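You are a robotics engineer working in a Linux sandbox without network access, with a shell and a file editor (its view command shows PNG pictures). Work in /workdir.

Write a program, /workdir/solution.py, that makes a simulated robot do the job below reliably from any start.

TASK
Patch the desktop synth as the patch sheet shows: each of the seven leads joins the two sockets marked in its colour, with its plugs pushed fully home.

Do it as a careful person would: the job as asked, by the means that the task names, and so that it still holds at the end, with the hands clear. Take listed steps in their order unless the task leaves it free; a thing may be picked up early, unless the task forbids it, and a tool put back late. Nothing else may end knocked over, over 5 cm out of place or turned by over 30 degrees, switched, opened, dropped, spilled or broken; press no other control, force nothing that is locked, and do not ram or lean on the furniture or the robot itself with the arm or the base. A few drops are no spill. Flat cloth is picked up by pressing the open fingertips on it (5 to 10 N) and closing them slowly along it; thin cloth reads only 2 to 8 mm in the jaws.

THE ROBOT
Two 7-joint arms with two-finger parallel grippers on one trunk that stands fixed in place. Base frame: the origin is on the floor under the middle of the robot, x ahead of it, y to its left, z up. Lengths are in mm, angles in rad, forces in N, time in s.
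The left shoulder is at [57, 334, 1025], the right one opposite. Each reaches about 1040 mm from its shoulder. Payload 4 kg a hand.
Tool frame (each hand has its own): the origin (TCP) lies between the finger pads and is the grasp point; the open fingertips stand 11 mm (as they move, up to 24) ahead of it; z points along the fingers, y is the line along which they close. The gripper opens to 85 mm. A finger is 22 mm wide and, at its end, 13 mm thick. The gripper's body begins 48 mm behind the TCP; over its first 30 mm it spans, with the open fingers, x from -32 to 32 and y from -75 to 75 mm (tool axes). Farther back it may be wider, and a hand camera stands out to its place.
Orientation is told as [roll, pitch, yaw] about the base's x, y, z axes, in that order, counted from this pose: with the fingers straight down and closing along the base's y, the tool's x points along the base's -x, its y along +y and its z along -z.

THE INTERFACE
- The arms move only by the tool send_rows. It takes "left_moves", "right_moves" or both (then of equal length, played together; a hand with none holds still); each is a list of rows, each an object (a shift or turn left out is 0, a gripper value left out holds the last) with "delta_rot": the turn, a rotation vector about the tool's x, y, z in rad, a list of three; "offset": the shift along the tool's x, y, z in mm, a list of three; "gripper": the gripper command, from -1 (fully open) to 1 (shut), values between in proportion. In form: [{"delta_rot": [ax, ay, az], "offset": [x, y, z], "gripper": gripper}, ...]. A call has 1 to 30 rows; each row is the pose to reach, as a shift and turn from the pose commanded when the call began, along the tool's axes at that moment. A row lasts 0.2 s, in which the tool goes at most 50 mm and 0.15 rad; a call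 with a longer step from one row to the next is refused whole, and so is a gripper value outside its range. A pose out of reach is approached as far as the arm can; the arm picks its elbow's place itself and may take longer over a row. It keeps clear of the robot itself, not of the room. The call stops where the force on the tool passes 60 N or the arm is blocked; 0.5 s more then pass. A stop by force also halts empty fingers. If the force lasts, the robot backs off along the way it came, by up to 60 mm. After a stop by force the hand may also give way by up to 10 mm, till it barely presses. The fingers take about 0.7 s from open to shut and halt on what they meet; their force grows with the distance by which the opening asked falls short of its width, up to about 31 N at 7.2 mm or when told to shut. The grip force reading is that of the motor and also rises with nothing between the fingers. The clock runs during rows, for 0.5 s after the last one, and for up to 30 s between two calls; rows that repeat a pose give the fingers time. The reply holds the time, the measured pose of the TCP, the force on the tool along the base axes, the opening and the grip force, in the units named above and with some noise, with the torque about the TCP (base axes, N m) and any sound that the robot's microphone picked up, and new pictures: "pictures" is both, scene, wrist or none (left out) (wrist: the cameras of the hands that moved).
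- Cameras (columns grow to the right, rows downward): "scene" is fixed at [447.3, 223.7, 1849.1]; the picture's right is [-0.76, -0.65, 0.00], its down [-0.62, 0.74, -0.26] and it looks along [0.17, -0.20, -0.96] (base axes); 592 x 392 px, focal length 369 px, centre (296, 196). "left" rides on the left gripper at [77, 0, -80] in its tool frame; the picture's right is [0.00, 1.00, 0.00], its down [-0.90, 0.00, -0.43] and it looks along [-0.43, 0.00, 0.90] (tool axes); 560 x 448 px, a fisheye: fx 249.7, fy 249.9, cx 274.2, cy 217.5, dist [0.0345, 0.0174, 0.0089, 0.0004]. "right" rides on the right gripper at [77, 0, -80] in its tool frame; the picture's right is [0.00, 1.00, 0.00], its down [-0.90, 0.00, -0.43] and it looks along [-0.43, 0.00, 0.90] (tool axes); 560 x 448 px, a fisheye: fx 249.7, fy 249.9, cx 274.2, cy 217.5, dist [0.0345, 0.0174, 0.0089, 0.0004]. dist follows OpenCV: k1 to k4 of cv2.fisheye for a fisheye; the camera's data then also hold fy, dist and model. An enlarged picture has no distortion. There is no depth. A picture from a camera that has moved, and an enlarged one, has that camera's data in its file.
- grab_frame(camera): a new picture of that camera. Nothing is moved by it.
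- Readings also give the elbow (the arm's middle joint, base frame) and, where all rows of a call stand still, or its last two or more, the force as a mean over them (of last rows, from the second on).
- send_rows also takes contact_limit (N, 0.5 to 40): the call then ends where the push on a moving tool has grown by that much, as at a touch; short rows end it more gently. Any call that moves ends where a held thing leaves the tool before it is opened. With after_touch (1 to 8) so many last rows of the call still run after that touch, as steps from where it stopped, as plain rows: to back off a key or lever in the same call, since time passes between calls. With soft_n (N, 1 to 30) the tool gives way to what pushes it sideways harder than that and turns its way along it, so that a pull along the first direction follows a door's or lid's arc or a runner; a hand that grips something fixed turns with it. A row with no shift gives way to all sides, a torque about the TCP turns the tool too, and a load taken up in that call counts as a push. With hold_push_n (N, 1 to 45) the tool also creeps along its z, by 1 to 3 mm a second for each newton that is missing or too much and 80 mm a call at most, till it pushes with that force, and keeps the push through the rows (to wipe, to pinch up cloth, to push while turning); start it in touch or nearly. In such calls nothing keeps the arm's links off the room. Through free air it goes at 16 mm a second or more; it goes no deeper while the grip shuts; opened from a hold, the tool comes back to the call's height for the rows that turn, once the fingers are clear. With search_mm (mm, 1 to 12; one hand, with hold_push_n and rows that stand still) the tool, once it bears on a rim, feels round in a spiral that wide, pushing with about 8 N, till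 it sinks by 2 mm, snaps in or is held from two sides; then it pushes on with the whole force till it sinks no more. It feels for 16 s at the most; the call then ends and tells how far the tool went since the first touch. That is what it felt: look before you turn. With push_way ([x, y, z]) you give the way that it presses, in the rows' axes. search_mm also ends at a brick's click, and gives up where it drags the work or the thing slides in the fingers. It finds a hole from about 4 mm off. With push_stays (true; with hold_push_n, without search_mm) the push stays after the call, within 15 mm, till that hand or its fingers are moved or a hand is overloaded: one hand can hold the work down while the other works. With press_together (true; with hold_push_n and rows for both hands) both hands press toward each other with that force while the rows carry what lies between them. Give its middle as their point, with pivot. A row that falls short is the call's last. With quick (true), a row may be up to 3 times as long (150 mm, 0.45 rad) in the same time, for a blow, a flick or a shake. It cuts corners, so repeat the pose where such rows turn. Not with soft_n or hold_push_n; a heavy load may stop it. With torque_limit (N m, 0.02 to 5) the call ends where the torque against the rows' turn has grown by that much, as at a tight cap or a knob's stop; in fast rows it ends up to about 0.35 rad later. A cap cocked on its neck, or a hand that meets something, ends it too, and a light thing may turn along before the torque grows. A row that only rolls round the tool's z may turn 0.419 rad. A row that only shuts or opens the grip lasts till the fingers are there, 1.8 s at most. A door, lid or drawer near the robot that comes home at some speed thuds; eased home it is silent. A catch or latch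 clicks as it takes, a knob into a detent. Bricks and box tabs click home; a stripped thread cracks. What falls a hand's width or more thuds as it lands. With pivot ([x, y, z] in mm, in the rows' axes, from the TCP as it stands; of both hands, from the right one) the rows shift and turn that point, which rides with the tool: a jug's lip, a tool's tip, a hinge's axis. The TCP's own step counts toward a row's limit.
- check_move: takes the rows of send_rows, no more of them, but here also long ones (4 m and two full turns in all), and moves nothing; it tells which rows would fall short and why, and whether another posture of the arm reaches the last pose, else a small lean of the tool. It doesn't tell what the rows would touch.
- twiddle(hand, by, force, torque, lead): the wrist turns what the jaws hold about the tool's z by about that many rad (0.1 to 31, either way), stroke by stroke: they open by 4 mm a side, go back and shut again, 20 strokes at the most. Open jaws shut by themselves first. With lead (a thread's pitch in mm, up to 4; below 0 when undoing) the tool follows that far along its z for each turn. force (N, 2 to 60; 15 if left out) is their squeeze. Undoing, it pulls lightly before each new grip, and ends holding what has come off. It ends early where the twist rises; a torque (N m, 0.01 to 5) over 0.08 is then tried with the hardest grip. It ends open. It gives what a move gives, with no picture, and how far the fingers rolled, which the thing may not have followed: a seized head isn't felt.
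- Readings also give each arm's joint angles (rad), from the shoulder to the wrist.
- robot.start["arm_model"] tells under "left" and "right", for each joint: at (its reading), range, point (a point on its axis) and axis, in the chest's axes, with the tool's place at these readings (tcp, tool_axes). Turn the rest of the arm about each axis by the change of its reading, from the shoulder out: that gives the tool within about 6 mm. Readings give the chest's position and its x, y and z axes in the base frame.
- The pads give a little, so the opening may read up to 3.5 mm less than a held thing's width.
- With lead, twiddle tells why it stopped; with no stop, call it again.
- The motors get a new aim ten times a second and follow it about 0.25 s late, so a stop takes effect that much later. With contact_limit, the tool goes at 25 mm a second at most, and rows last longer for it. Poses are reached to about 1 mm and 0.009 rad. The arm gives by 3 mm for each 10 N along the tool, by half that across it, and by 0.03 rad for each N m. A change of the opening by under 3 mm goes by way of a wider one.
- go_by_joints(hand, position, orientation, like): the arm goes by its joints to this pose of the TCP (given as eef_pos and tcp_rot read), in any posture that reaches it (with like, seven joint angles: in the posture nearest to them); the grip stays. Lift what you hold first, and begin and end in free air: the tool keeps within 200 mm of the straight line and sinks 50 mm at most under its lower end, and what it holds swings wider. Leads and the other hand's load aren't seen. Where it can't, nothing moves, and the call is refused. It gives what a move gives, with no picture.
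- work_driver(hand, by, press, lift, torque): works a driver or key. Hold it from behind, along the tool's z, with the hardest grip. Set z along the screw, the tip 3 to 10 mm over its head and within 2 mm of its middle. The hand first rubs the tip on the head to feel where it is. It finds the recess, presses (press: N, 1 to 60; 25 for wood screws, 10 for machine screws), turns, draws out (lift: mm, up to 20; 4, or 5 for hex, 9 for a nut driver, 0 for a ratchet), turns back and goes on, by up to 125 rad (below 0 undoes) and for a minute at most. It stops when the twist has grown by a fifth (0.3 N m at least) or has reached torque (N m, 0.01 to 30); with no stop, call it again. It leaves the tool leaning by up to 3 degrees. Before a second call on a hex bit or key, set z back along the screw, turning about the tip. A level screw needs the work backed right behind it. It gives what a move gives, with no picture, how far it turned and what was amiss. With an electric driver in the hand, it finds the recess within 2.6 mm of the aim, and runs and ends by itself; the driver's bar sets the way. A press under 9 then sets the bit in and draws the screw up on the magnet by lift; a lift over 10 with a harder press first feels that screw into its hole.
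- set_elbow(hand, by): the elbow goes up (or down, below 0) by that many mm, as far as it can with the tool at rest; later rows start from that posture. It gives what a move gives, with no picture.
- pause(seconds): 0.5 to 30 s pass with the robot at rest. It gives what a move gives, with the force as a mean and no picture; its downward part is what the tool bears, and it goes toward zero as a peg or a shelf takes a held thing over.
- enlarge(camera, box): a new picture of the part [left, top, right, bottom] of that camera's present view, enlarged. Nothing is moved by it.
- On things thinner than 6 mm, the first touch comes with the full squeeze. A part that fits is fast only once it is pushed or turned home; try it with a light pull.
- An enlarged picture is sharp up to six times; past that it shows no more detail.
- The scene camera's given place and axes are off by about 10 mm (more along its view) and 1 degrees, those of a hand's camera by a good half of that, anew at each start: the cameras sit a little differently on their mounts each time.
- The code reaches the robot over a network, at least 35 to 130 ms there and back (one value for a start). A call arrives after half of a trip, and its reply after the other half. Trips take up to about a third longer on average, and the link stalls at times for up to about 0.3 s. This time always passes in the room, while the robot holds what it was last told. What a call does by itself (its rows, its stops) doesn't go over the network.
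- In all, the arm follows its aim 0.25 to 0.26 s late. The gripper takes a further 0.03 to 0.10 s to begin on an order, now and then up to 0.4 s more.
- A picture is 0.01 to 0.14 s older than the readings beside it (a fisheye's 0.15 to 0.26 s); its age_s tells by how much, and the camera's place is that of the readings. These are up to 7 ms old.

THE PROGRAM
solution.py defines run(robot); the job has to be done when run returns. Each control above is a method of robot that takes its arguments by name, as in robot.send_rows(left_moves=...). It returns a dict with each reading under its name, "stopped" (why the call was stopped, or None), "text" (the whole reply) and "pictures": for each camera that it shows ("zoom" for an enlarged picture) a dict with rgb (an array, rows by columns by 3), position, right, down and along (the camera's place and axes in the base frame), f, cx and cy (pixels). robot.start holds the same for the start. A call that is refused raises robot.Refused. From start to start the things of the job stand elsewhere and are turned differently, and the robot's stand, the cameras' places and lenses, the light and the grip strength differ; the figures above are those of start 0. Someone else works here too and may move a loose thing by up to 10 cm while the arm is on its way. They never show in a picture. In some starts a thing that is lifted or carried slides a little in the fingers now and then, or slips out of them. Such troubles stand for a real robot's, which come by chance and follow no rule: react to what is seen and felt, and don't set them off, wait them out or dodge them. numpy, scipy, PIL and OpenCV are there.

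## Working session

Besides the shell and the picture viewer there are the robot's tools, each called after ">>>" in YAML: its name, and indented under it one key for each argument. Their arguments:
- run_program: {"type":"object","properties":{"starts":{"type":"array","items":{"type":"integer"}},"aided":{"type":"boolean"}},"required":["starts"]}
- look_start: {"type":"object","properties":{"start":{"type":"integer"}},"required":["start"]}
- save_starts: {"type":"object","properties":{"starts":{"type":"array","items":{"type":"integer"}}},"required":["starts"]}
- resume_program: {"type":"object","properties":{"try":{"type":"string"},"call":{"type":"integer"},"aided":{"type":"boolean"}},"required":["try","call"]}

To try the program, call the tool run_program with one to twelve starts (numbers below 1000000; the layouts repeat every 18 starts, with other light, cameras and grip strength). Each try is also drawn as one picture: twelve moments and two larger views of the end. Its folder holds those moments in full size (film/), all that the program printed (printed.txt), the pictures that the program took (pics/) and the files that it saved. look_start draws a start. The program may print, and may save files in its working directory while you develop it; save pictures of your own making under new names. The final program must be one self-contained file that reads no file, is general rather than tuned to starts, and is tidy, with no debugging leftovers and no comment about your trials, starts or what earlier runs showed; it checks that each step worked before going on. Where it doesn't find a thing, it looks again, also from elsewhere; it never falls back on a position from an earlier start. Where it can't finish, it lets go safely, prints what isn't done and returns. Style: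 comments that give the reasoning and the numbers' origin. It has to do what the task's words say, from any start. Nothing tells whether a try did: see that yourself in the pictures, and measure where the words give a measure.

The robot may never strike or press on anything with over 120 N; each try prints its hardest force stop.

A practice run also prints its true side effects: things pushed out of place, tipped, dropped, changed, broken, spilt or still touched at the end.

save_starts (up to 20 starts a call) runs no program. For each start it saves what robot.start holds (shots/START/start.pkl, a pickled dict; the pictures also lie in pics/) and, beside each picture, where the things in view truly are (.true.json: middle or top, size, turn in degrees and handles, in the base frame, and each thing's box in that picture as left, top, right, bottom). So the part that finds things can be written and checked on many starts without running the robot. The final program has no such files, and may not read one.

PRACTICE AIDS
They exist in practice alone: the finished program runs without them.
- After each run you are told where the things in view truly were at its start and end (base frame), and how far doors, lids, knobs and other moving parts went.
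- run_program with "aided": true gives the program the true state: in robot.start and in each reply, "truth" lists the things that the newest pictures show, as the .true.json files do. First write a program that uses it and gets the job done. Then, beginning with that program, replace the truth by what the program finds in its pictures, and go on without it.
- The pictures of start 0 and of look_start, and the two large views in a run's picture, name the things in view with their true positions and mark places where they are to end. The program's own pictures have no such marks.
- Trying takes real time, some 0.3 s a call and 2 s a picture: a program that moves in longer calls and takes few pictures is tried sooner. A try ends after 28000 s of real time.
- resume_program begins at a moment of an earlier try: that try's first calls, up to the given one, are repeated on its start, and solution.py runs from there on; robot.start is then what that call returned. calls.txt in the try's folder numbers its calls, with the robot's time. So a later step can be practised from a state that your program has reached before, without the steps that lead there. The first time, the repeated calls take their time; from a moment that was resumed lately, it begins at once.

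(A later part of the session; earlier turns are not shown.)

```bash
cd /workdir; for d in runs/025_start*; do echo "== $d"; grep -E "TROUBLE|INJECT|SNAG" $d/log.txt | cut -c1-170; done
```

```text
== runs/025_start301
TROUBLE yellow the right fingers met something beside the yellow plug t 140.1
TROUBLE yellow the yellow plug did not go into its socket t 343.9
INJECT 2 right
TROUBLE white injected: hold given up t 775.8
INJECT 3 right
TROUBLE purple the purple plug did not go into its socket t 1118.1
TROUBLE purple the purple plug did not go into its socket t 1200.3
TROUBLE purple the purple plug does not come out of its socket t 1227.0
TROUBLE purple stopped in row 2 (left hand): the force on the tool changed by as much as was asked; the commanded pose now li t 1248.1
TROUBLE purple the purple plug does not come out of its socket t 1277.0
TROUBLE purple the purple plug does not come out of its socket t 1306.7
TROUBLE purple the left jaws closed to 0.2 mm, not on a barrel t 1331.5
SNAG stopped in row 5 (right hand): the force on the tool changed
SNAG stopped in row 4 (right hand): the force on the tool changed
SNAG stopped in row 3 (right hand): the force on the tool changed
SNAG stopped in row 2 (right hand): the force on the tool changed
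SNAG stopped in row 12 (right hand): the force on the tool change
SNAG stopped in row 13 (right hand): the force on the tool change
SNAG stopped in row 10 (right hand): the force on the tool change
SNAG stopped in row 1 (right hand): the force on the tool changed
SNAG stopped in row 5 (right hand): the force on the tool changed
SNAG stopped in row 5 (right hand): the force on the tool changed
SNAG stopped in row 25 (right hand): the force on the tool change
SNAG stopped in row 22 (right hand): the force on the tool change
SNAG stopped in row 8 (right hand): the force on the tool changed
SNAG stopped in row 23 (right hand): the force on the tool change
TROUBLE purple stopped in row 23 (right hand): the force on the tool changed by as much as was asked; the commanded pose now  t 1573.9
TROUBLE purple two pictures of the dangling purple plug disagree t 1600.6
TROUBLE purple no plug of the lead can be grasped where it lies t 1662.8
TROUBLE purple no plug of the lead can be grasped where it lies t 1671.5
TROUBLE purple no plug of the lead can be grasped where it lies t 1679.6
TROUBLE purple no plug of the lead can be grasped where it lies t 1687.4
TROUBLE purple no plug of the lead can be grasped where it lies t 1695.5
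TROUBLE purple no plug of the lead can be grasped where it lies t 1703.3
TROUBLE purple no plug of the lead can be grasped where it lies t 1711.3
TROUBLE purple no plug of the lead can be grasped where it lies t 1719.1
TROUBLE purple no plug of the lead can be grasped where it lies t 1726.8
TROUBLE purple no plug of the lead can be grasped where it lies t 1753.2
    log('TROUBLE', colour, str(trouble)[:110], 't', self.state['time'])
== runs/025_start309
INJECT 2 right
TROUBLE white injected: hold given up t 585.8
INJECT 3 right
TROUBLE purple the purple plug did not go into its socket t 882.1
== runs/025_start314
INJECT 2 right
TROUBLE white injected: hold given up t 599.0
INJECT 3 right
TROUBLE green the green plug did not go into its socket t 928.0
== runs/025_start316
SNAG stopped in row 2 (left hand): the force on the tool changed 
INJECT 2 right
TROUBLE white injected: hold given up t 587.6
TROUBLE white stopped in row 4 (left hand): the force on the tool changed by as much as was asked; the commanded pose now li t 607.0
TROUBLE white the white plug does not come out of its socket t 632.7
TROUBLE white the white plug does not come out of its socket t 659.6
INJECT 3 right
TROUBLE orange the orange plug did not go into its socket t 955.5
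== runs/025_start317
TROUBLE white the dangling white plug moves away from the right hand t 454.5
TROUBLE white the dangling white plug moves away from the right hand t 535.3
INJECT 2 left
TROUBLE green injected: hold given up t 770.8
INJECT 3 right
TROUBLE blue the blue plug did not go into its socket t 1111.9
== runs/025_start319
TROUBLE yellow the right fingers met something beside the yellow plug t 134.8
INJECT 2 right
TROUBLE white injected: hold given up t 661.2
INJECT 3 right
TROUBLE purple the purple plug did not go into its socket t 970.5
== runs/025_start321
INJECT 2 left
TROUBLE green injected: hold given up t 614.9
INJECT 3 right
TROUBLE orange the orange plug did not go into its socket t 925.2
== runs/025_start327
INJECT 2 right
TROUBLE white injected: hold given up t 580.4
INJECT 3 right
TROUBLE purple the purple plug did not go into its socket t 892.3
== runs/025_start334
INJECT 2 right
TROUBLE white injected: hold given up t 603.1
SNAG stopped in row 1 (left hand): the force on the tool changed 
INJECT 3 right
TROUBLE orange the orange plug did not go into its socket t 923.9
== runs/025_start337
TROUBLE yellow the right fingers met something beside the yellow plug t 122.3
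SNAG stopped in row 2 (left hand): the force on the tool changed 
TROUBLE white the white plug has slid in the right jaws t 651.2
TROUBLE white the white plug did not go into its socket t 797.5
INJECT 2 right
TROUBLE white injected: hold given up t 887.2
SNAG stopped in row 2 (left hand): the force on the tool changed 
TROUBLE white the white plug has slid in the left jaws t 992.5
INJECT 3 right
TROUBLE purple the purple plug did not go into its socket t 1282.3
== runs/025_start355
TROUBLE yellow the right fingers met something beside the yellow plug t 134.7
TROUBLE yellow the yellow plug has slid in the left jaws t 251.6
TROUBLE green the right jaws closed to 22.5 mm, not on a barrel t 397.7
TROUBLE green the green plug hung too far askew to be held well t 456.2
INJECT 2 right
TROUBLE white injected: hold given up t 785.5
INJECT 3 right
TROUBLE purple the purple plug did not go into its socket t 1093.0
== runs/025_start373
TROUBLE yellow the right fingers met something beside the yellow plug t 132.4
TROUBLE yellow the yellow plug has slid in the left jaws t 245.5
TROUBLE green the dangling green plug moves away from the right hand t 477.3
SNAG stopped in row 2 (left hand): the force on the tool changed 
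INJECT 2 right
TROUBLE white injected: hold given up t 768.2
SNAG stopped in row 2 (left hand): the force on the tool changed 
SNAG stopped in row 2 (left hand): the force on the tool changed 
SNAG stopped in row 2 (left hand): the force on the tool changed 
SNAG stopped in row 2 (left hand): the force on the tool changed 
SNAG stopped in row 14 (left hand): the force on the tool changed
SNAG stopped in row 9 (left hand): the force on the tool changed 
SNAG stopped in row 4 (left hand): the force on the tool changed 
SNAG stopped in row 4 (left hand): the force on the tool changed 
SNAG stopped in row 3 (left hand): the force on the tool changed 
SNAG stopped in row 3 (left hand): the force on the tool changed 
SNAG stopped in row 7 (left hand): the force on the tool changed 
SNAG stopped in row 5 (left hand): the force on the tool changed 
SNAG stopped in row 13 (left hand): the force on the tool changed
SNAG stopped in row 14 (left hand): the force on the tool changed
TROUBLE white stopped in row 14 (left hand): the force on the tool changed by as much as was asked; the commanded pose now l t 913.3
SNAG stopped in row 5 (left hand): the force on the tool changed 
SNAG stopped in row 5 (left hand): the force on the tool changed 
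SNAG stopped in row 3 (left hand): the force on the tool changed 
SNAG stopped in row 3 (left hand): the force on the tool changed 
SNAG stopped in row 7 (left hand): the force on the tool changed 
SNAG stopped in row 5 (left hand): the force on the tool changed 
SNAG stopped in row 13 (left hand): the force on the tool changed
SNAG stopped in row 15 (left hand): the force on the tool changed
TROUBLE white stopped in row 15 (left hand): the force on the tool changed by as much as was asked; the commanded pose now l t 997.6
SNAG stopped in row 5 (left hand): the force on the tool changed 
SNAG stopped in row 4 (left hand): the force on the tool changed 
SNAG stopped in row 2 (left hand): the force on the tool changed 
SNAG stopped in row 3 (left hand): the force on the tool changed 
SNAG stopped in row 6 (left hand): the force on the tool changed 
SNAG stopped in row 5 (left hand): the force on the tool changed 
SNAG stopped in row 13 (left hand): the force on the tool changed
SNAG stopped in row 14 (left hand): the force on the tool changed
TROUBLE white stopped in row 14 (left hand): the force on the tool changed by as much as was asked; the commanded pose now l t 1081.7
SNAG stopped in row 5 (left hand): the force on the tool changed 
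SNAG stopped in row 4 (left hand): the force on the tool changed 
SNAG stopped in row 2 (left hand): the force on the tool changed 
SNAG stopped in row 3 (left hand): the force on the tool changed 
SNAG stopped in row 7 (left hand): the force on the tool changed 
SNAG stopped in row 4 (left hand): the force on the tool changed 
SNAG stopped in row 12 (left hand): the force on the tool changed
SNAG stopped in row 14 (left hand): the force on the tool changed
TROUBLE white stopped in row 14 (left hand): the force on the tool changed by as much as was asked; the commanded pose now l t 1163.2
SNAG stopped in row 5 (left hand): the force on the tool changed 
SNAG stopped in row 4 (left hand): the force on the tool changed 
SNAG stopped in row 2 (left hand): the force on the tool changed 
SNAG stopped in row 3 (left hand): the force on the tool changed 
SNAG stopped in row 6 (left hand): the force on the tool changed 
SNAG stopped in row 5 (left hand): the force on the tool changed 
SNAG stopped in row 13 (left hand): the force on the tool changed
SNAG stopped in row 14 (left hand): the force on the tool changed
TROUBLE white stopped in row 14 (left hand): the force on the tool changed by as much as was asked; the commanded pose now l t 1244.1
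SNAG stopped in row 5 (left hand): the force on the tool changed 
SNAG stopped in row 4 (left hand): the force on the tool changed 
SNAG stopped in row 2 (left hand): the force on the tool changed 
SNAG stopped in row 3 (left hand): the force on the tool changed 
SNAG stopped in row 7 (left hand): the force on the tool changed 
SNAG stopped in row 5 (left hand): the force on the tool changed 
SNAG stopped in row 12 (left hand): the force on the tool changed
SNAG stopped in row 15 (left hand): the force on the tool changed
TROUBLE white stopped in row 15 (left hand): the force on the tool changed by as much as was asked; the commanded pose now l t 1324.8
SNAG stopped in row 5 (left hand): the force on the tool changed 
SNAG stopped in row 4 (left hand): the force on the tool changed 
SNAG stopped in row 2 (left hand): the force on the tool changed 
SNAG stopped in row 3 (left hand): the force on the tool changed 
SNAG stopped in row 6 (left hand): the force on the tool changed 
SNAG stopped in row 5 (left hand): the force on the tool changed 
SNAG stopped in row 12 (left hand): the force on the tool changed
SNAG stopped in row 14 (left hand): the force on the tool changed
TROUBLE white stopped in row 14 (left hand): the force on the tool changed by as much as was asked; the commanded pose now l t 1404.8
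SNAG stopped in row 5 (left hand): the force on the tool changed 
SNAG stopped in row 4 (left hand): the force on the tool changed 
SNAG stopped in row 2 (left hand): the force on the tool changed 
SNAG stopped in row 3 (left hand): the force on the tool changed 
SNAG stopped in row 7 (left hand): the force on the tool changed 
SNAG stopped in row 5 (left hand): the force on the tool changed 
SNAG stopped in row 12 (left hand): the force on the tool changed
SNAG stopped in row 14 (left hand): the force on the tool changed
TROUBLE white stopped in row 14 (left hand): the force on the tool changed by as much as was asked; the commanded pose now l t 1485.2
SNAG stopped in row 5 (left hand): the force on the tool changed 
SNAG stopped in row 4 (left hand): the force on the tool changed 
SNAG stopped in row 2 (left hand): the force on the tool changed 
SNAG stopped in row 3 (left hand): the force on the tool changed 
SNAG stopped in row 7 (left hand): the force on the tool changed 
SNAG stopped in row 5 (left hand): the force on the tool changed 
SNAG stopped in row 12 (left hand): the force on the tool changed
SNAG stopped in row 14 (left hand): the force on the tool changed
INJECT 3 right
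TROUBLE purple the purple plug did not go into its socket t 1777.2
TROUBLE white the white lead was not found t 2357.4
TROUBLE white the white lead was not found t 2400.5
TROUBLE white the white lead was not found t 2444.1
TROUBLE white the white lead was not found t 2488.6
TROUBLE white the white lead was not found t 2532.3
TROUBLE white the white lead was not found t 2576.9
TROUBLE white the white lead was not found t 2622.4
TROUBLE white the white lead was not found t 2667.2
TROUBLE white the white lead was not found t 2711.1
    log('TROUBLE', colour, str(trouble)[:110], 't', self.state['time'])
```

```bash
cd /workdir; cp dev/sol024.py solution.py; cat dev/p8_job.py
```

```text
# --------------------------------------------------------------------------- plugging in

ENTRY_DEPTH = 13.0                         # the pin slides in that far before the contact spring holds it up
HOME = 2.5                                 # mm over the socket up to which a picture counts a plug as home
PLAY = 24.0                                # an opening that frees a barrel but fits between its neighbours
# Places (ahead, aside) at which the pin is tried. The funnel takes a pin that is 2.5 mm off,
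# and what is least sure is the pin's distance from the camera.
TOUCHES = ((0, 0), (-3.5, 0), (3.5, 0), (0, -3), (0, 3), (-7, 0), (7, 0),
           (-3.5, -3), (-3.5, 3), (3.5, -3), (3.5, 3), (-10, 0))
# Pushes as (mm by which the grasp is raised, N that end them). The contact spring gives at 13 N;
# more is needed where the hand has to bend cables aside. A weak grip slides from 20 N on.
PUSHES = ((0, 25), (7, 28), (8, 34))
YIELD = np.array([0.5, 0.5, 0.85])         # mm that the arm gives for each newton, sideways and upward
# Balls (x, y, z, radius; tool frame) on the closed hand that come nearest to the panel:
# knuckles, finger joints, outer links and camera.
UNDERSIDE = np.array([[12, 14, -25, 8], [12, -14, -25, 8], [6, 33, -26, 10], [6, -33, -26, 10],
                      [6, 44, -45, 10], [6, -44, -45, 10], [77, 0, -88, 24]], float)
TAIL_HEIGHT = 8 - RELIEF                   # a plugged plug, with its cable bent over its tail


class Patcher(Handler):
    """Plugs the leads in, one plug after the other, and puts right what went wrong on the way."""

    def __init__(self, robot):
        super().__init__(robot)
        self.proud = set()                 # sockets whose plug is in, but not known to be home
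        self.snapped = set()               # sockets whose plug has been heard to snap in
        self.asides = {h: [0.0] for h in HANDS}    # how far beside its aim each hand has found the holes

    # ---- planning

    def sockets_of(self, colour):
        """Each hand serves the socket on its side, unless the other one is left with the last plug."""
        sockets = sorted(self.patch[colour], key=lambda k: -self.sockets()[k][1])
        if any(k in self.seated and list(self.held) == [h] for h, k in zip(HANDS, sockets)):
            sockets.reverse()
        return dict(zip(HANDS, sockets))

    def in_the_way(self, k, others, lean, heading):
        """By how many mm the plugs in the other sockets would hold a hand up at socket k."""
        sockets = self.sockets()
        balls = sockets[k] - PAD_ON * UP + (UNDERSIDE[:, :3] - PAD_AT) @ tool_axes(lean, heading).T
        tails, radii = sockets[list(others)] + TAIL_HEIGHT * UP, UNDERSIDE[:, 3]
        apart = np.maximum(np.linalg.norm((balls - tails[:, None])[..., :2], axis=-1) - radii, 0)
        return np.sum(np.maximum(tails[:, 2:] - balls[:, 2] + radii, 0) * np.exp(-(apart / 8) ** 2))

    def stance(self, h, k, leans):
        """(cost, lean, heading) of the best way for a hand to hold a plug in a socket."""
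        socket, options = self.sockets()[k], []
        for lean, inward in itertools.product(leans, (5, 10, 15, 22, 30, 40)):
            heading = self.heading(h, socket, inward)
            R = tool_axes(lean, heading)
            p = socket - PAD_ON * UP - R @ PAD_AT
            cost = max(self.posture(h, p + shift, R, other=(), stay=0)[0] for shift in (
                12 * R[:, 2], [8, -SIDE[h] * 5, CARRY_HEIGHT], -100 * R[:, 2]))      # in, above and drawn back
            cost += 0.03 * self.in_the_way(k, set(self.seated) - {k}, lean, heading)
            options.append((cost + 0.04 * lean + ((-SIDE[h] * heading - 40) / 28) ** 2, lean, heading))
        return min(options)

    def plan_socket(self, h, k):
        """(lean, heading) for a socket. Steep fingers clear the plugs in front best, but with less than
        38 degrees the gripper's body touches a dangling plug's cable; far sockets need more lean."""
        cost, lean, heading = self.stance(h, k, [self.pitch(h)] if self.well_held(h) else (38, 41, 44, 47, 50))
        if cost < UNFIT:
            return lean, heading
        if not self.well_held(h):
            raise Trouble(f"the {h} hand cannot reach the socket at {self.sockets()[k].round()}")
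        self.held[h].score = 0.0           # not with the plug held at this angle
        return self.plan_socket(h, k)

    def lead_order(self):
        """The sheet leaves the order free. Leads are taken before other loops droop over them,
        and as few plugs as may be stand in the hands' way."""
        places, costs = self.sockets(), {}
        plans = {k: self.plan_socket(h, k) for colour in COLOURS for h, k in self.sockets_of(colour).items()}
        for early, late in itertools.permutations(COLOURS, 2):
            lying = [plug.at for plug in self.lying.get(late, [])]
            gap = min([np.linalg.norm(at - places[j]) for at in lying for j in self.patch[early]], default=np.inf)
            in_front = any(abs(self.room.to_synth(at)[1]) < SYNTH_BOX[2] for at in lying)
            hindered = sum(self.in_the_way(k, self.patch[early], *plans[k]) for k in self.patch[late])
            costs[early, late] = 5.0 * in_front + 3 * np.clip((220 - gap) / 80, 0, 1) + 0.1 * hindered
        return min(itertools.permutations(COLOURS),
                   key=lambda order: sum(costs[pair] for pair in itertools.combinations(order, 2)))

    # ---- looking

    def measure_in_hand(self, h, colour, view):
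        """The plug may have slid between the pads; its pitch is left as it was seen from two sides.
        Returns the share of its edges that fit. Those of its collar are only 4 mm apart and easily
        mistaken for each other, so the fit starts from several places."""
        p, R = view.tool_pose()
        old = self.held[h].moved(R, p)
        frame = np.array([old.way, np.cross(R[:, 1], old.way), R[:, 1]])       # along it, nearer, aside

        def matches(slides):
            return pattern_scores(view, colour, old.point(MIDDLE) + slides @ frame, np.tile(old.way, (len(slides), 1)))

        def fit_from(start):
            return fit_plug(view, old.moved(np.eye(3), start @ frame),
                            lambda at, way: np.r_[(frame @ (at - old.at) - start) / [4, 3, 1], (way - old.way) / 0.005],
                            lambda points: behind_fingers(view.at, (p, R), points))

        slides = np.array(list(itertools.product(np.arange(-14, 14.1), np.arange(-9, 9.1, 1.5), [0])))
        by_colour = slides[np.argmax(matches(slides) - np.sum((slides / [40, 20, 1]) ** 2, 1))]
        fits = [fit_from(start) for start in np.array([by_colour] + [[along, -3, 0] for along in (-3, 0, 3, 6)])]
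        slides = np.array([frame @ (fit.at - old.at) for fit in fits])
        rare = abs(slides[:, 0]) + np.maximum(slides[:, 1], 0)     # closing pads nudge a plug away, if at all
        best = np.argmax([fit.score for fit in fits] + 0.3 * matches(slides) - 0.02 * rare)
        log('  in hand', h, P3(self.held[h].at), round(self.pitch(h)), '->', [(P3(s), round(float(k.score), 2)) for s, k in zip(slides, fits)], best, truth(self, colour))
        if fits[best].score > 0.5:
            # Only its size tells its distance, and that overstates a slide: touches bear out 0.6 of it.
            sight = unit(fits[best].point(MIDDLE) - view.at)
            at = fits[best].at + (0.5 - 0.4 * slides[best, 1]) * sight / (sight @ frame[1])
            self.held[h].at = (at - p) @ R
        return fits[best].score

    def socket_offset(self, view, socket):
        """Where this picture has the nearby rings, against the survey; None if neither they nor
        the plugs around them are where they should be."""
        sockets = self.sockets()
        near = [k for k in range(16) if np.linalg.norm(sockets[k] - socket) < 95]
        free = [k for k in near if k not in self.seated]
        rings = ring_pixels(view, sockets[free])
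        offsets = [view.on_level(uv, socket[2]) - sockets[free[i]] for i, uv in rings.items()]
        plugs = [pattern_scores(view, self.seated[k], sockets[[k]] - MIDDLE * UP, -UP[None])[0]
                 for k in near if k in self.seated]
        log('  rings', [P3(o[:2]) for o in offsets], P3(plugs + [0], 2))
        if offsets:
            return np.median(offsets, axis=0)
        return np.zeros(3) if max(plugs, default=0) > 0.7 else None

    def see_standing(self, view, colour, socket, expected=0.0):
        """How far a plug's shoulder stands over this socket, and the share of its edges that fit;
        (None, 0) if no plug is seen upright there."""
        tries = np.array(list(itertools.product((-1, 0, 1), (-1, 0, 1), np.arange(-4, 28, 0.5))))
        scores = pattern_scores(view, colour, socket + tries - MIDDLE * UP, np.tile(-UP, (len(tries), 1)))
        fits = [fit_plug(view, Plug(socket + start, -UP),
                         lambda at, way: np.r_[(at - socket)[:2] / 0.4, way[:2] / 0.005],
                         lambda points: points[..., 2] < socket[2] + 1)
                for start in (expected * UP, tries[scores > scores.max() - 0.02].mean(0))]
        log('  standing', colour, round(float(scores.max()), 2), P3(tries[scores > scores.max() - 0.02].mean(0)), [(P3(f.at - socket), round(float(f.score), 2)) for f in fits], truth(self, colour))
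        fit = fits[int(fits[1].score > fits[0].score + 0.08)]
        return (fit.at[2] - socket[2], fit.score) if fit.score > 0.5 and scores.max() > 0.25 else (None, 0)

    # ---- one plug

    def depth(self, h, socket):
        return socket[2] - self.plug_in_hand(h).point(TIP)[2]

    def sink(self, h, distance, step, limit, aside=0.0):
        """Straight down in short rows, till the force stops it."""
        depths = np.linspace(0, distance, int(abs(distance) / step) + 2)[1:]
        return self.nudge(h, [aside - depth * UP for depth in depths], contact_limit=limit)

    def way_given(self, h):
        """The level shift that takes the side force off the hand."""
        return np.clip(YIELD * self.force(h), -2, 2) * [1, 1, 0]

    def touch(self, h, aim):
        """Let the pin down lightly, and tell whether it has gone in. The funnel draws it over the hole
        but may stop it there, so the hand gives way to that pull and goes on for as long as it gains."""
        for again in (False, True, True):
            before = self.depth(h, aim)
            self.sink(h, ENTRY_DEPTH - before, 2.5, 7, again * self.way_given(h))
            log('   sunk', P3(self.plug_in_hand(h).at - aim), P3(self.force(h)))
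            if not before + 1 < self.depth(h, aim) < 7:
                break
        return self.depth(h, aim) > 7 and self.has_barrel(h)

    def enter(self, h, aim, heading):
        """Find the hole by light touches. What is left of a camera's error sideways is the same
        at every socket, so the holes that were found before set the aim right."""
        p, R = self.holding(h, aim + (TIP + 5) * UP, heading)
        p += np.median(self.asides[h]) * R[:, 1]
        if self.shift(h, p, R, contact_limit=8)["stopped"]:
            p[2] = self.poses[h][0][2] + 5
        for ahead, aside in TOUCHES:
            spot = p + turn(np.radians(heading) * UP) @ [ahead, aside, 0]
            if not self.has_barrel(h) or self.depth(h, aim) < -20:
                break
            if np.linalg.norm((self.poses[h][0] - spot)[:2]) > 0.8:
                self.place(h, spot, R)
            entered = self.touch(h, aim)
            log('  entered', ahead, aside, P3(self.plug_in_hand(h).at - aim), P3(self.force(h)), round(np.median(self.asides[h]), 1))
            if entered:
                self.asides[h].append((self.plug_in_hand(h).at + self.way_given(h) - aim) @ R[:, 1])
                return True
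            self.shift(h, spot, speed=40)
        return False

    def push_step(self, h, down):
        """A side load of a few newtons jams the pin, and the arm drifts as it is loaded, so each step gives way
        to the side force. Cables that lean on the hand falsify that force; so a plug that takes more than its
        spring accounts for is wiggled too. Returns how far the hand got."""
        step, height = self.way_given(h) - down * UP, self.poses[h][0][2]
        wiggles = [2.5 * level(k * np.pi / 3) for k in range(6) if self.force(h)[2] > 16]
        self.nudge(h, [step + wiggle for wiggle in wiggles] + [step, step])
        log('   step', P3(self.poses[h][0]), P3(self.force(h)), truth(self, self.colour) if hasattr(self, 'colour') else '')
        return height - self.poses[h][0][2]

    def push(self, h, socket, limit):
        """Push till the plug snaps in, and on till it stands; returns how far over the socket it was felt to end."""
        snaps, start = self.heard["snap"], self.poses[h][0]
        for _ in range(18):
            at_limit = self.force(h)[2] > limit
            self.push_step(h, 0 if at_limit else 4)
            if self.heard["snap"] > snaps or at_limit or self.state["stopped"] or self.depth(h, socket) > TIP + 6:
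                break
            if np.linalg.norm((self.poses[h][0] - start)[:2]) > 10:    # a pin that is in keeps the hand nearer
                return TIP
        for _ in range(3 * (self.heard["snap"] > snaps)):      # the snap comes up to 2 mm before the end
            if self.push_step(h, 3) < 0.4 or self.force(h)[2] > limit + 7:
                break
        return max(TIP - self.depth(h, socket), 0)

    def unload(self, h, most=60):
        self.nudge(h, [YIELD * np.clip(self.force(h), -most, most) * share for share in (0.5, 1, 1)])

    def note_socket(self, k, colour=None, home=False):
        """What stands in a socket now."""
        self.proud.discard(k)
        if colour is None:
            self.seated.pop(k, None)
            self.snapped.discard(k)
        else:
            self.seated[k] = colour
            (self.snapped if home else self.proud).add(k)

    def grasp_standing(self, h, k, shoulder, R, higher=0):
        plug = Plug(shoulder, -UP)
        self.place(h, plug.point(PAD_ON - higher) - R @ PAD_AT, R, contact_limit=12)
        try:
            self.close_on(h, plug)
        except Trouble:
            if self.opening(h) < EMPTY:
                self.note_socket(k)
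            self.grip(h, PLAY)
            raise

    def press_home(self, h, colour, k, socket, lean, heading):
        """Push the plug home and let go. If it is held askew, or the fingers come to rest on its neighbours,
        they take it anew, higher up, as it stands in the socket. A plug snaps only once."""
        snaps, height = self.heard["snap"], 0
        for attempt, (higher, limit) in enumerate(PUSHES):
            if attempt:
                self.grasp_standing(h, k, socket + height * UP, tool_axes(lean, heading), higher)
            felt = self.push(h, socket, limit)
            log('  pushed', h, colour, round(felt, 1), P3(self.force(h)), 'snap', self.heard["snap"] > snaps, 'pitch', round(self.pitch(h)), 'heading', round(heading))
            if felt > TIP - ENTRY_DEPTH + 2 and k not in self.seated:      # the pin is not in after all
                return self.unload(h)
            self.unload(h, 6)              # no more: a cable under the hand would lift it, and the plug with it
            self.let_go(h, PLAY)
            if self.force(h)[2] > 3:
                self.unload(h)
            self.note_socket(k, colour, self.heard["snap"] > snaps or k in self.snapped and felt < HOME)
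            if k not in self.proud:
                return
            seen, _ = self.see_standing(self.look(h, Plug(socket, -UP).box(14)), colour, socket, felt)
            height = np.clip(felt if seen is None else seen, felt - 2, max(felt, TIP - ENTRY_DEPTH - 2))

    def lift_out(self, h, colour, k, heading):
        """Straight up: the spring lets go at 15 N, and the synth's weight holds it down."""
        socket, pops = self.sockets()[k], self.heard["pop"]
        if self.depth(h, socket) > -3:
            self.sink(h, -self.depth(h, socket) - 30, 3.0, 40)
        self.heard["pop"] = pops           # only pops that were not meant are counted
        if self.depth(h, socket) > -3:
            self.note_socket(k, colour)
            self.let_go(h, PLAY)
            raise Trouble(f"the {colour} plug does not come out of its socket")
        self.note_socket(k)
        self.thread({h: self.holding(h, socket + CARRY_HEIGHT * UP, heading)})

    def insert(self, h, colour, k, lean, heading):
        socket = self.sockets()[k]
        view = self.look(h, np.vstack([self.plug_in_hand(h).box(12), corners(socket, 40, 70, 0)]))
        offset = self.socket_offset(view, socket)
        if (offset is None or np.linalg.norm(offset) > 3.5) and self.follow_synth(h):
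            raise Trouble("the synth has moved")
        aim = socket if offset is None else socket + offset
        if self.measure_in_hand(h, colour, view) < 0.65 and self.held[h].score < 1:
            self.held[h].score = 0.0       # the touches that missed may have turned it
        if not self.well_held(h):
            raise Trouble(f"the {colour} plug has slid in the {h} jaws")
        entered = self.enter(h, aim, heading)
        if entered:
            self.press_home(h, colour, k, aim, lean, heading)
        if k not in self.seated:           # a hold gets a second chance if the pin has only missed
            self.held[h].score = 0.0 if entered else self.held[h].score - 0.5
            self.lift_out(h, colour, k, heading)
            self.follow_synth(h)
            raise Trouble(f"the {colour} plug did not go into its socket")
        self.leave(h)

    def stance_anew(self, k, hands, attempt):
        """(hand, lean, heading) to take a plug that stands in a socket; another one at each attempt."""
        options = sorted((*self.stance(h, k, leans), h) for h in hands for leans in ((28, 32), (38, 44, 50)))
        options = [(h, lean, heading) for cost, lean, heading, h in options if cost < UNFIT]
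        if not options:
            raise Trouble(f"no free hand reaches the socket at {self.sockets()[k].round()}")
        return options[attempt % len(options)]

    def reach_standing(self, h, colour, k, lean, heading, higher=0):
        """Grasp a plug that stands in a socket."""
        socket, R = self.sockets()[k], tool_axes(lean, heading)
        p = socket + (higher - PAD_ON) * UP - R @ PAD_AT
        if OTHER[h] not in self.held:
            self.rest(OTHER[h])
        if self.among_cables(h):
            self.leave(h)
        self.grip(h, PLAY + 4)
        self.jump(h, p - 150 * R[:, 2] + 20 * UP, R)
        self.thread({h: (p - 45 * R[:, 2], R)})
        height = self.see_standing(self.look(h, Plug(socket, -UP).box(16)), colour, socket)[0] or 0.0
        self.grasp_standing(h, k, socket + np.clip(height, 0, TIP - ENTRY_DEPTH) * UP, R, higher)

    def press_again(self, colour, k, attempt):
        """If that does not bring the plug home, something is under it: it is drawn, to be set in anew."""
        h, lean, heading = self.stance_anew(k, HANDS, attempt)
        self.reach_standing(h, colour, k, lean, heading, PUSHES[1][0])
        self.press_home(h, colour, k, self.sockets()[k], lean, heading)
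        if k in self.proud:
            self.reach_standing(h, colour, k, lean, heading)
            self.lift_out(h, colour, k, heading)

    # ---- one lead

    def beside(self, h, socket, heading):
        """Where a hand waits with its plug while the other one works at `socket`: the hands need
        115 mm between them, and the cable reaches that far."""
        return self.holding(h, socket + [-15, SIDE[h] * 118, CARRY_HEIGHT], heading)

    def plug_in(self, colour, hands, sockets, plans):
        """Plug the next plug in; with two to go, the hand that waits is the one nearer the robot's middle."""
        spots = {h: self.sockets()[k] for h, k in sockets.items()}
        h = hands[0] if len(hands) == 1 else HANDS[int(spots["left"][1] + spots["right"][1] > 0)]
        goals = {h: self.holding(h, spots[h] + CARRY_HEIGHT * UP, plans[h][1])}
        if len(hands) == 1:
            self.rest(OTHER[h])
        else:
            goals[OTHER[h]] = self.beside(OTHER[h], spots[h], plans[OTHER[h]][1])
            if not all(map(self.over_synth, HANDS)):
                self.carry(0.8 * np.mean([p[1] for p, _ in goals.values()]))
        self.swivel_for(h, goals[h], self.holding(h, spots[h], plans[h][1]))
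        self.thread(goals)
        if not all(map(self.has_barrel, hands)):
            raise Trouble(f"a {colour} plug has slipped in the jaws")
        self.insert(h, colour, sockets[h], *plans[h])

    def unplug(self, colour, k, plans, attempt):
        """The lead's other plug was lost or is badly held; this one is drawn to get at it again."""
        for other in list(self.held):
            try:
                if not self.has_barrel(other):
                    raise Trouble("the jaws hold only its cable")
                self.thread({other: self.beside(other, self.sockets()[k], plans[other][1])})
            except Trouble as trouble:     # too little of the lead is free to make way with it
                print(f"The {other} hand lets the {colour} lead go: {trouble}")
                self.let_go(other, 40)
                self.leave(other)
        h, lean, heading = self.stance_anew(k, [h for h in HANDS if h not in self.held], attempt)
        self.reach_standing(h, colour, k, lean, heading)
        self.lift_out(h, colour, k, heading)

    def next_step(self, colour, attempt):
        """Take whatever step the lead's present state calls for."""
        for h in HANDS:
            if h not in self.held and self.among_cables(h):
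                self.leave(h)
        if not self.held:
            self.check_synth()
        sockets = self.sockets_of(colour)
        to_go = [h for h in HANDS if sockets[h] not in self.seated]
        plans = {h: self.plan_socket(h, sockets[h]) for h in to_go}
        unready = [h for h in to_go if not self.well_held(h)]
        if not to_go:
            self.press_again(colour, min(self.proud & set(sockets.values())), attempt)
        elif not unready:
            self.plug_in(colour, to_go, sockets, plans)
        elif len(to_go) == 1:
            self.unplug(colour, sockets[OTHER[to_go[0]]], plans, attempt)
        elif not self.held:
            self.pick(colour)
        elif len(self.held) == 1:
            self.take_dangling(colour, {h: plans[h][0] for h in HANDS}, attempt)
        else:
            self.release_to_dangle(unready)

    def is_patched(self, colour):
        return sum(there == colour and k not in self.proud for k, there in self.seated.items()) == 2

    def patch_lead(self, colour):
        """Go on till both plugs are home, or leave the lead for a later round."""
        log('LEAD', colour, self.sockets_of(colour), 't', self.state['time'])
        self.tried, troubles = [], 0
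        self.colour = colour  # log
        for _ in range(40):
            self.check_holds(colour)
            if self.is_patched(colour) or troubles > 8:
                break
            try:
                self.next_step(colour, troubles)
            except self.mishaps as trouble:
                troubles += 1
                print(f"{colour} lead: {trouble}")
                log('TROUBLE', colour, str(trouble)[:110], 't', self.state['time'])
                self.wait(SHUT_TIME)
        self.put_down(colour)

    # ---- the whole patch

    def inspect(self):
        """Look at the plugs from up to four sides, and note those that stand proud or are gone. Unless a plug
        has been heard to pop, it takes one plain picture or two doubtful ones to outweigh its snap."""
        doubts, proud, gone = set(self.seated), [], []
        needed = 1 if self.heard["pop"] else 2
        self.check_synth()
        for h, aside, inward in (("left", 70, (0, 15)), ("right", -70, (0, 15)),
                                 ("left", -50, (35, 25)), ("right", 50, (35, 25))):
            if not doubts:
                break
            self.rest(OTHER[h])
            self.open_wide(h)
            if self.view_from(h, self.room.synth[:3] + [0, aside, 20], 290, (20, 28), inward):
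                view = self.look(h, corners(self.room.synth[:3] + 25 * UP, 40, 165, 25))
                seen = {k: self.see_standing(view, colour, self.sockets()[k]) for k, colour in self.seated.items()}
                heights = [height for height, _ in seen.values() if height is not None]
                usual = np.clip(np.median(heights + [0]), -2, 4)       # a picture may have them all 3 mm too high
                log('  usual', round(usual, 1), {k: (round(v[0] - usual, 1), round(v[1], 2)) for k, v in seen.items() if k in doubts and v[0] is not None and v[0] - usual > 1.5})
                for k in sorted(doubts):
                    height, share = seen[k]
                    if height is None:
                        gone += [k] * len(ring_pixels(view, self.sockets()[[k]]))
                    elif height - usual < HOME:
                        doubts.discard(k)
                    elif share > 0.85 and height - usual > 2 * HOME:
                        doubts.discard(k)
                        self.proud.add(k)
                    else:
                        proud.append(k)
        log('INSPECT doubts', doubts, 'proud', proud, self.proud, 'gone', gone, self.heard)
        for k in doubts:
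            if proud.count(k) >= needed:
                self.proud.add(k)
            elif gone.count(k) >= needed:
                self.note_socket(k)

    def open_leads(self):
        return [colour for colour in COLOURS if not self.is_patched(colour)]

    def patch_all(self):
        order = self.lead_order()
        log('ORDER', order)
        for _ in range(3):
            for colour in order:
                if not self.is_patched(colour):
                    self.patch_lead(colour)
            self.inspect()
            if not self.open_leads():
                break
```

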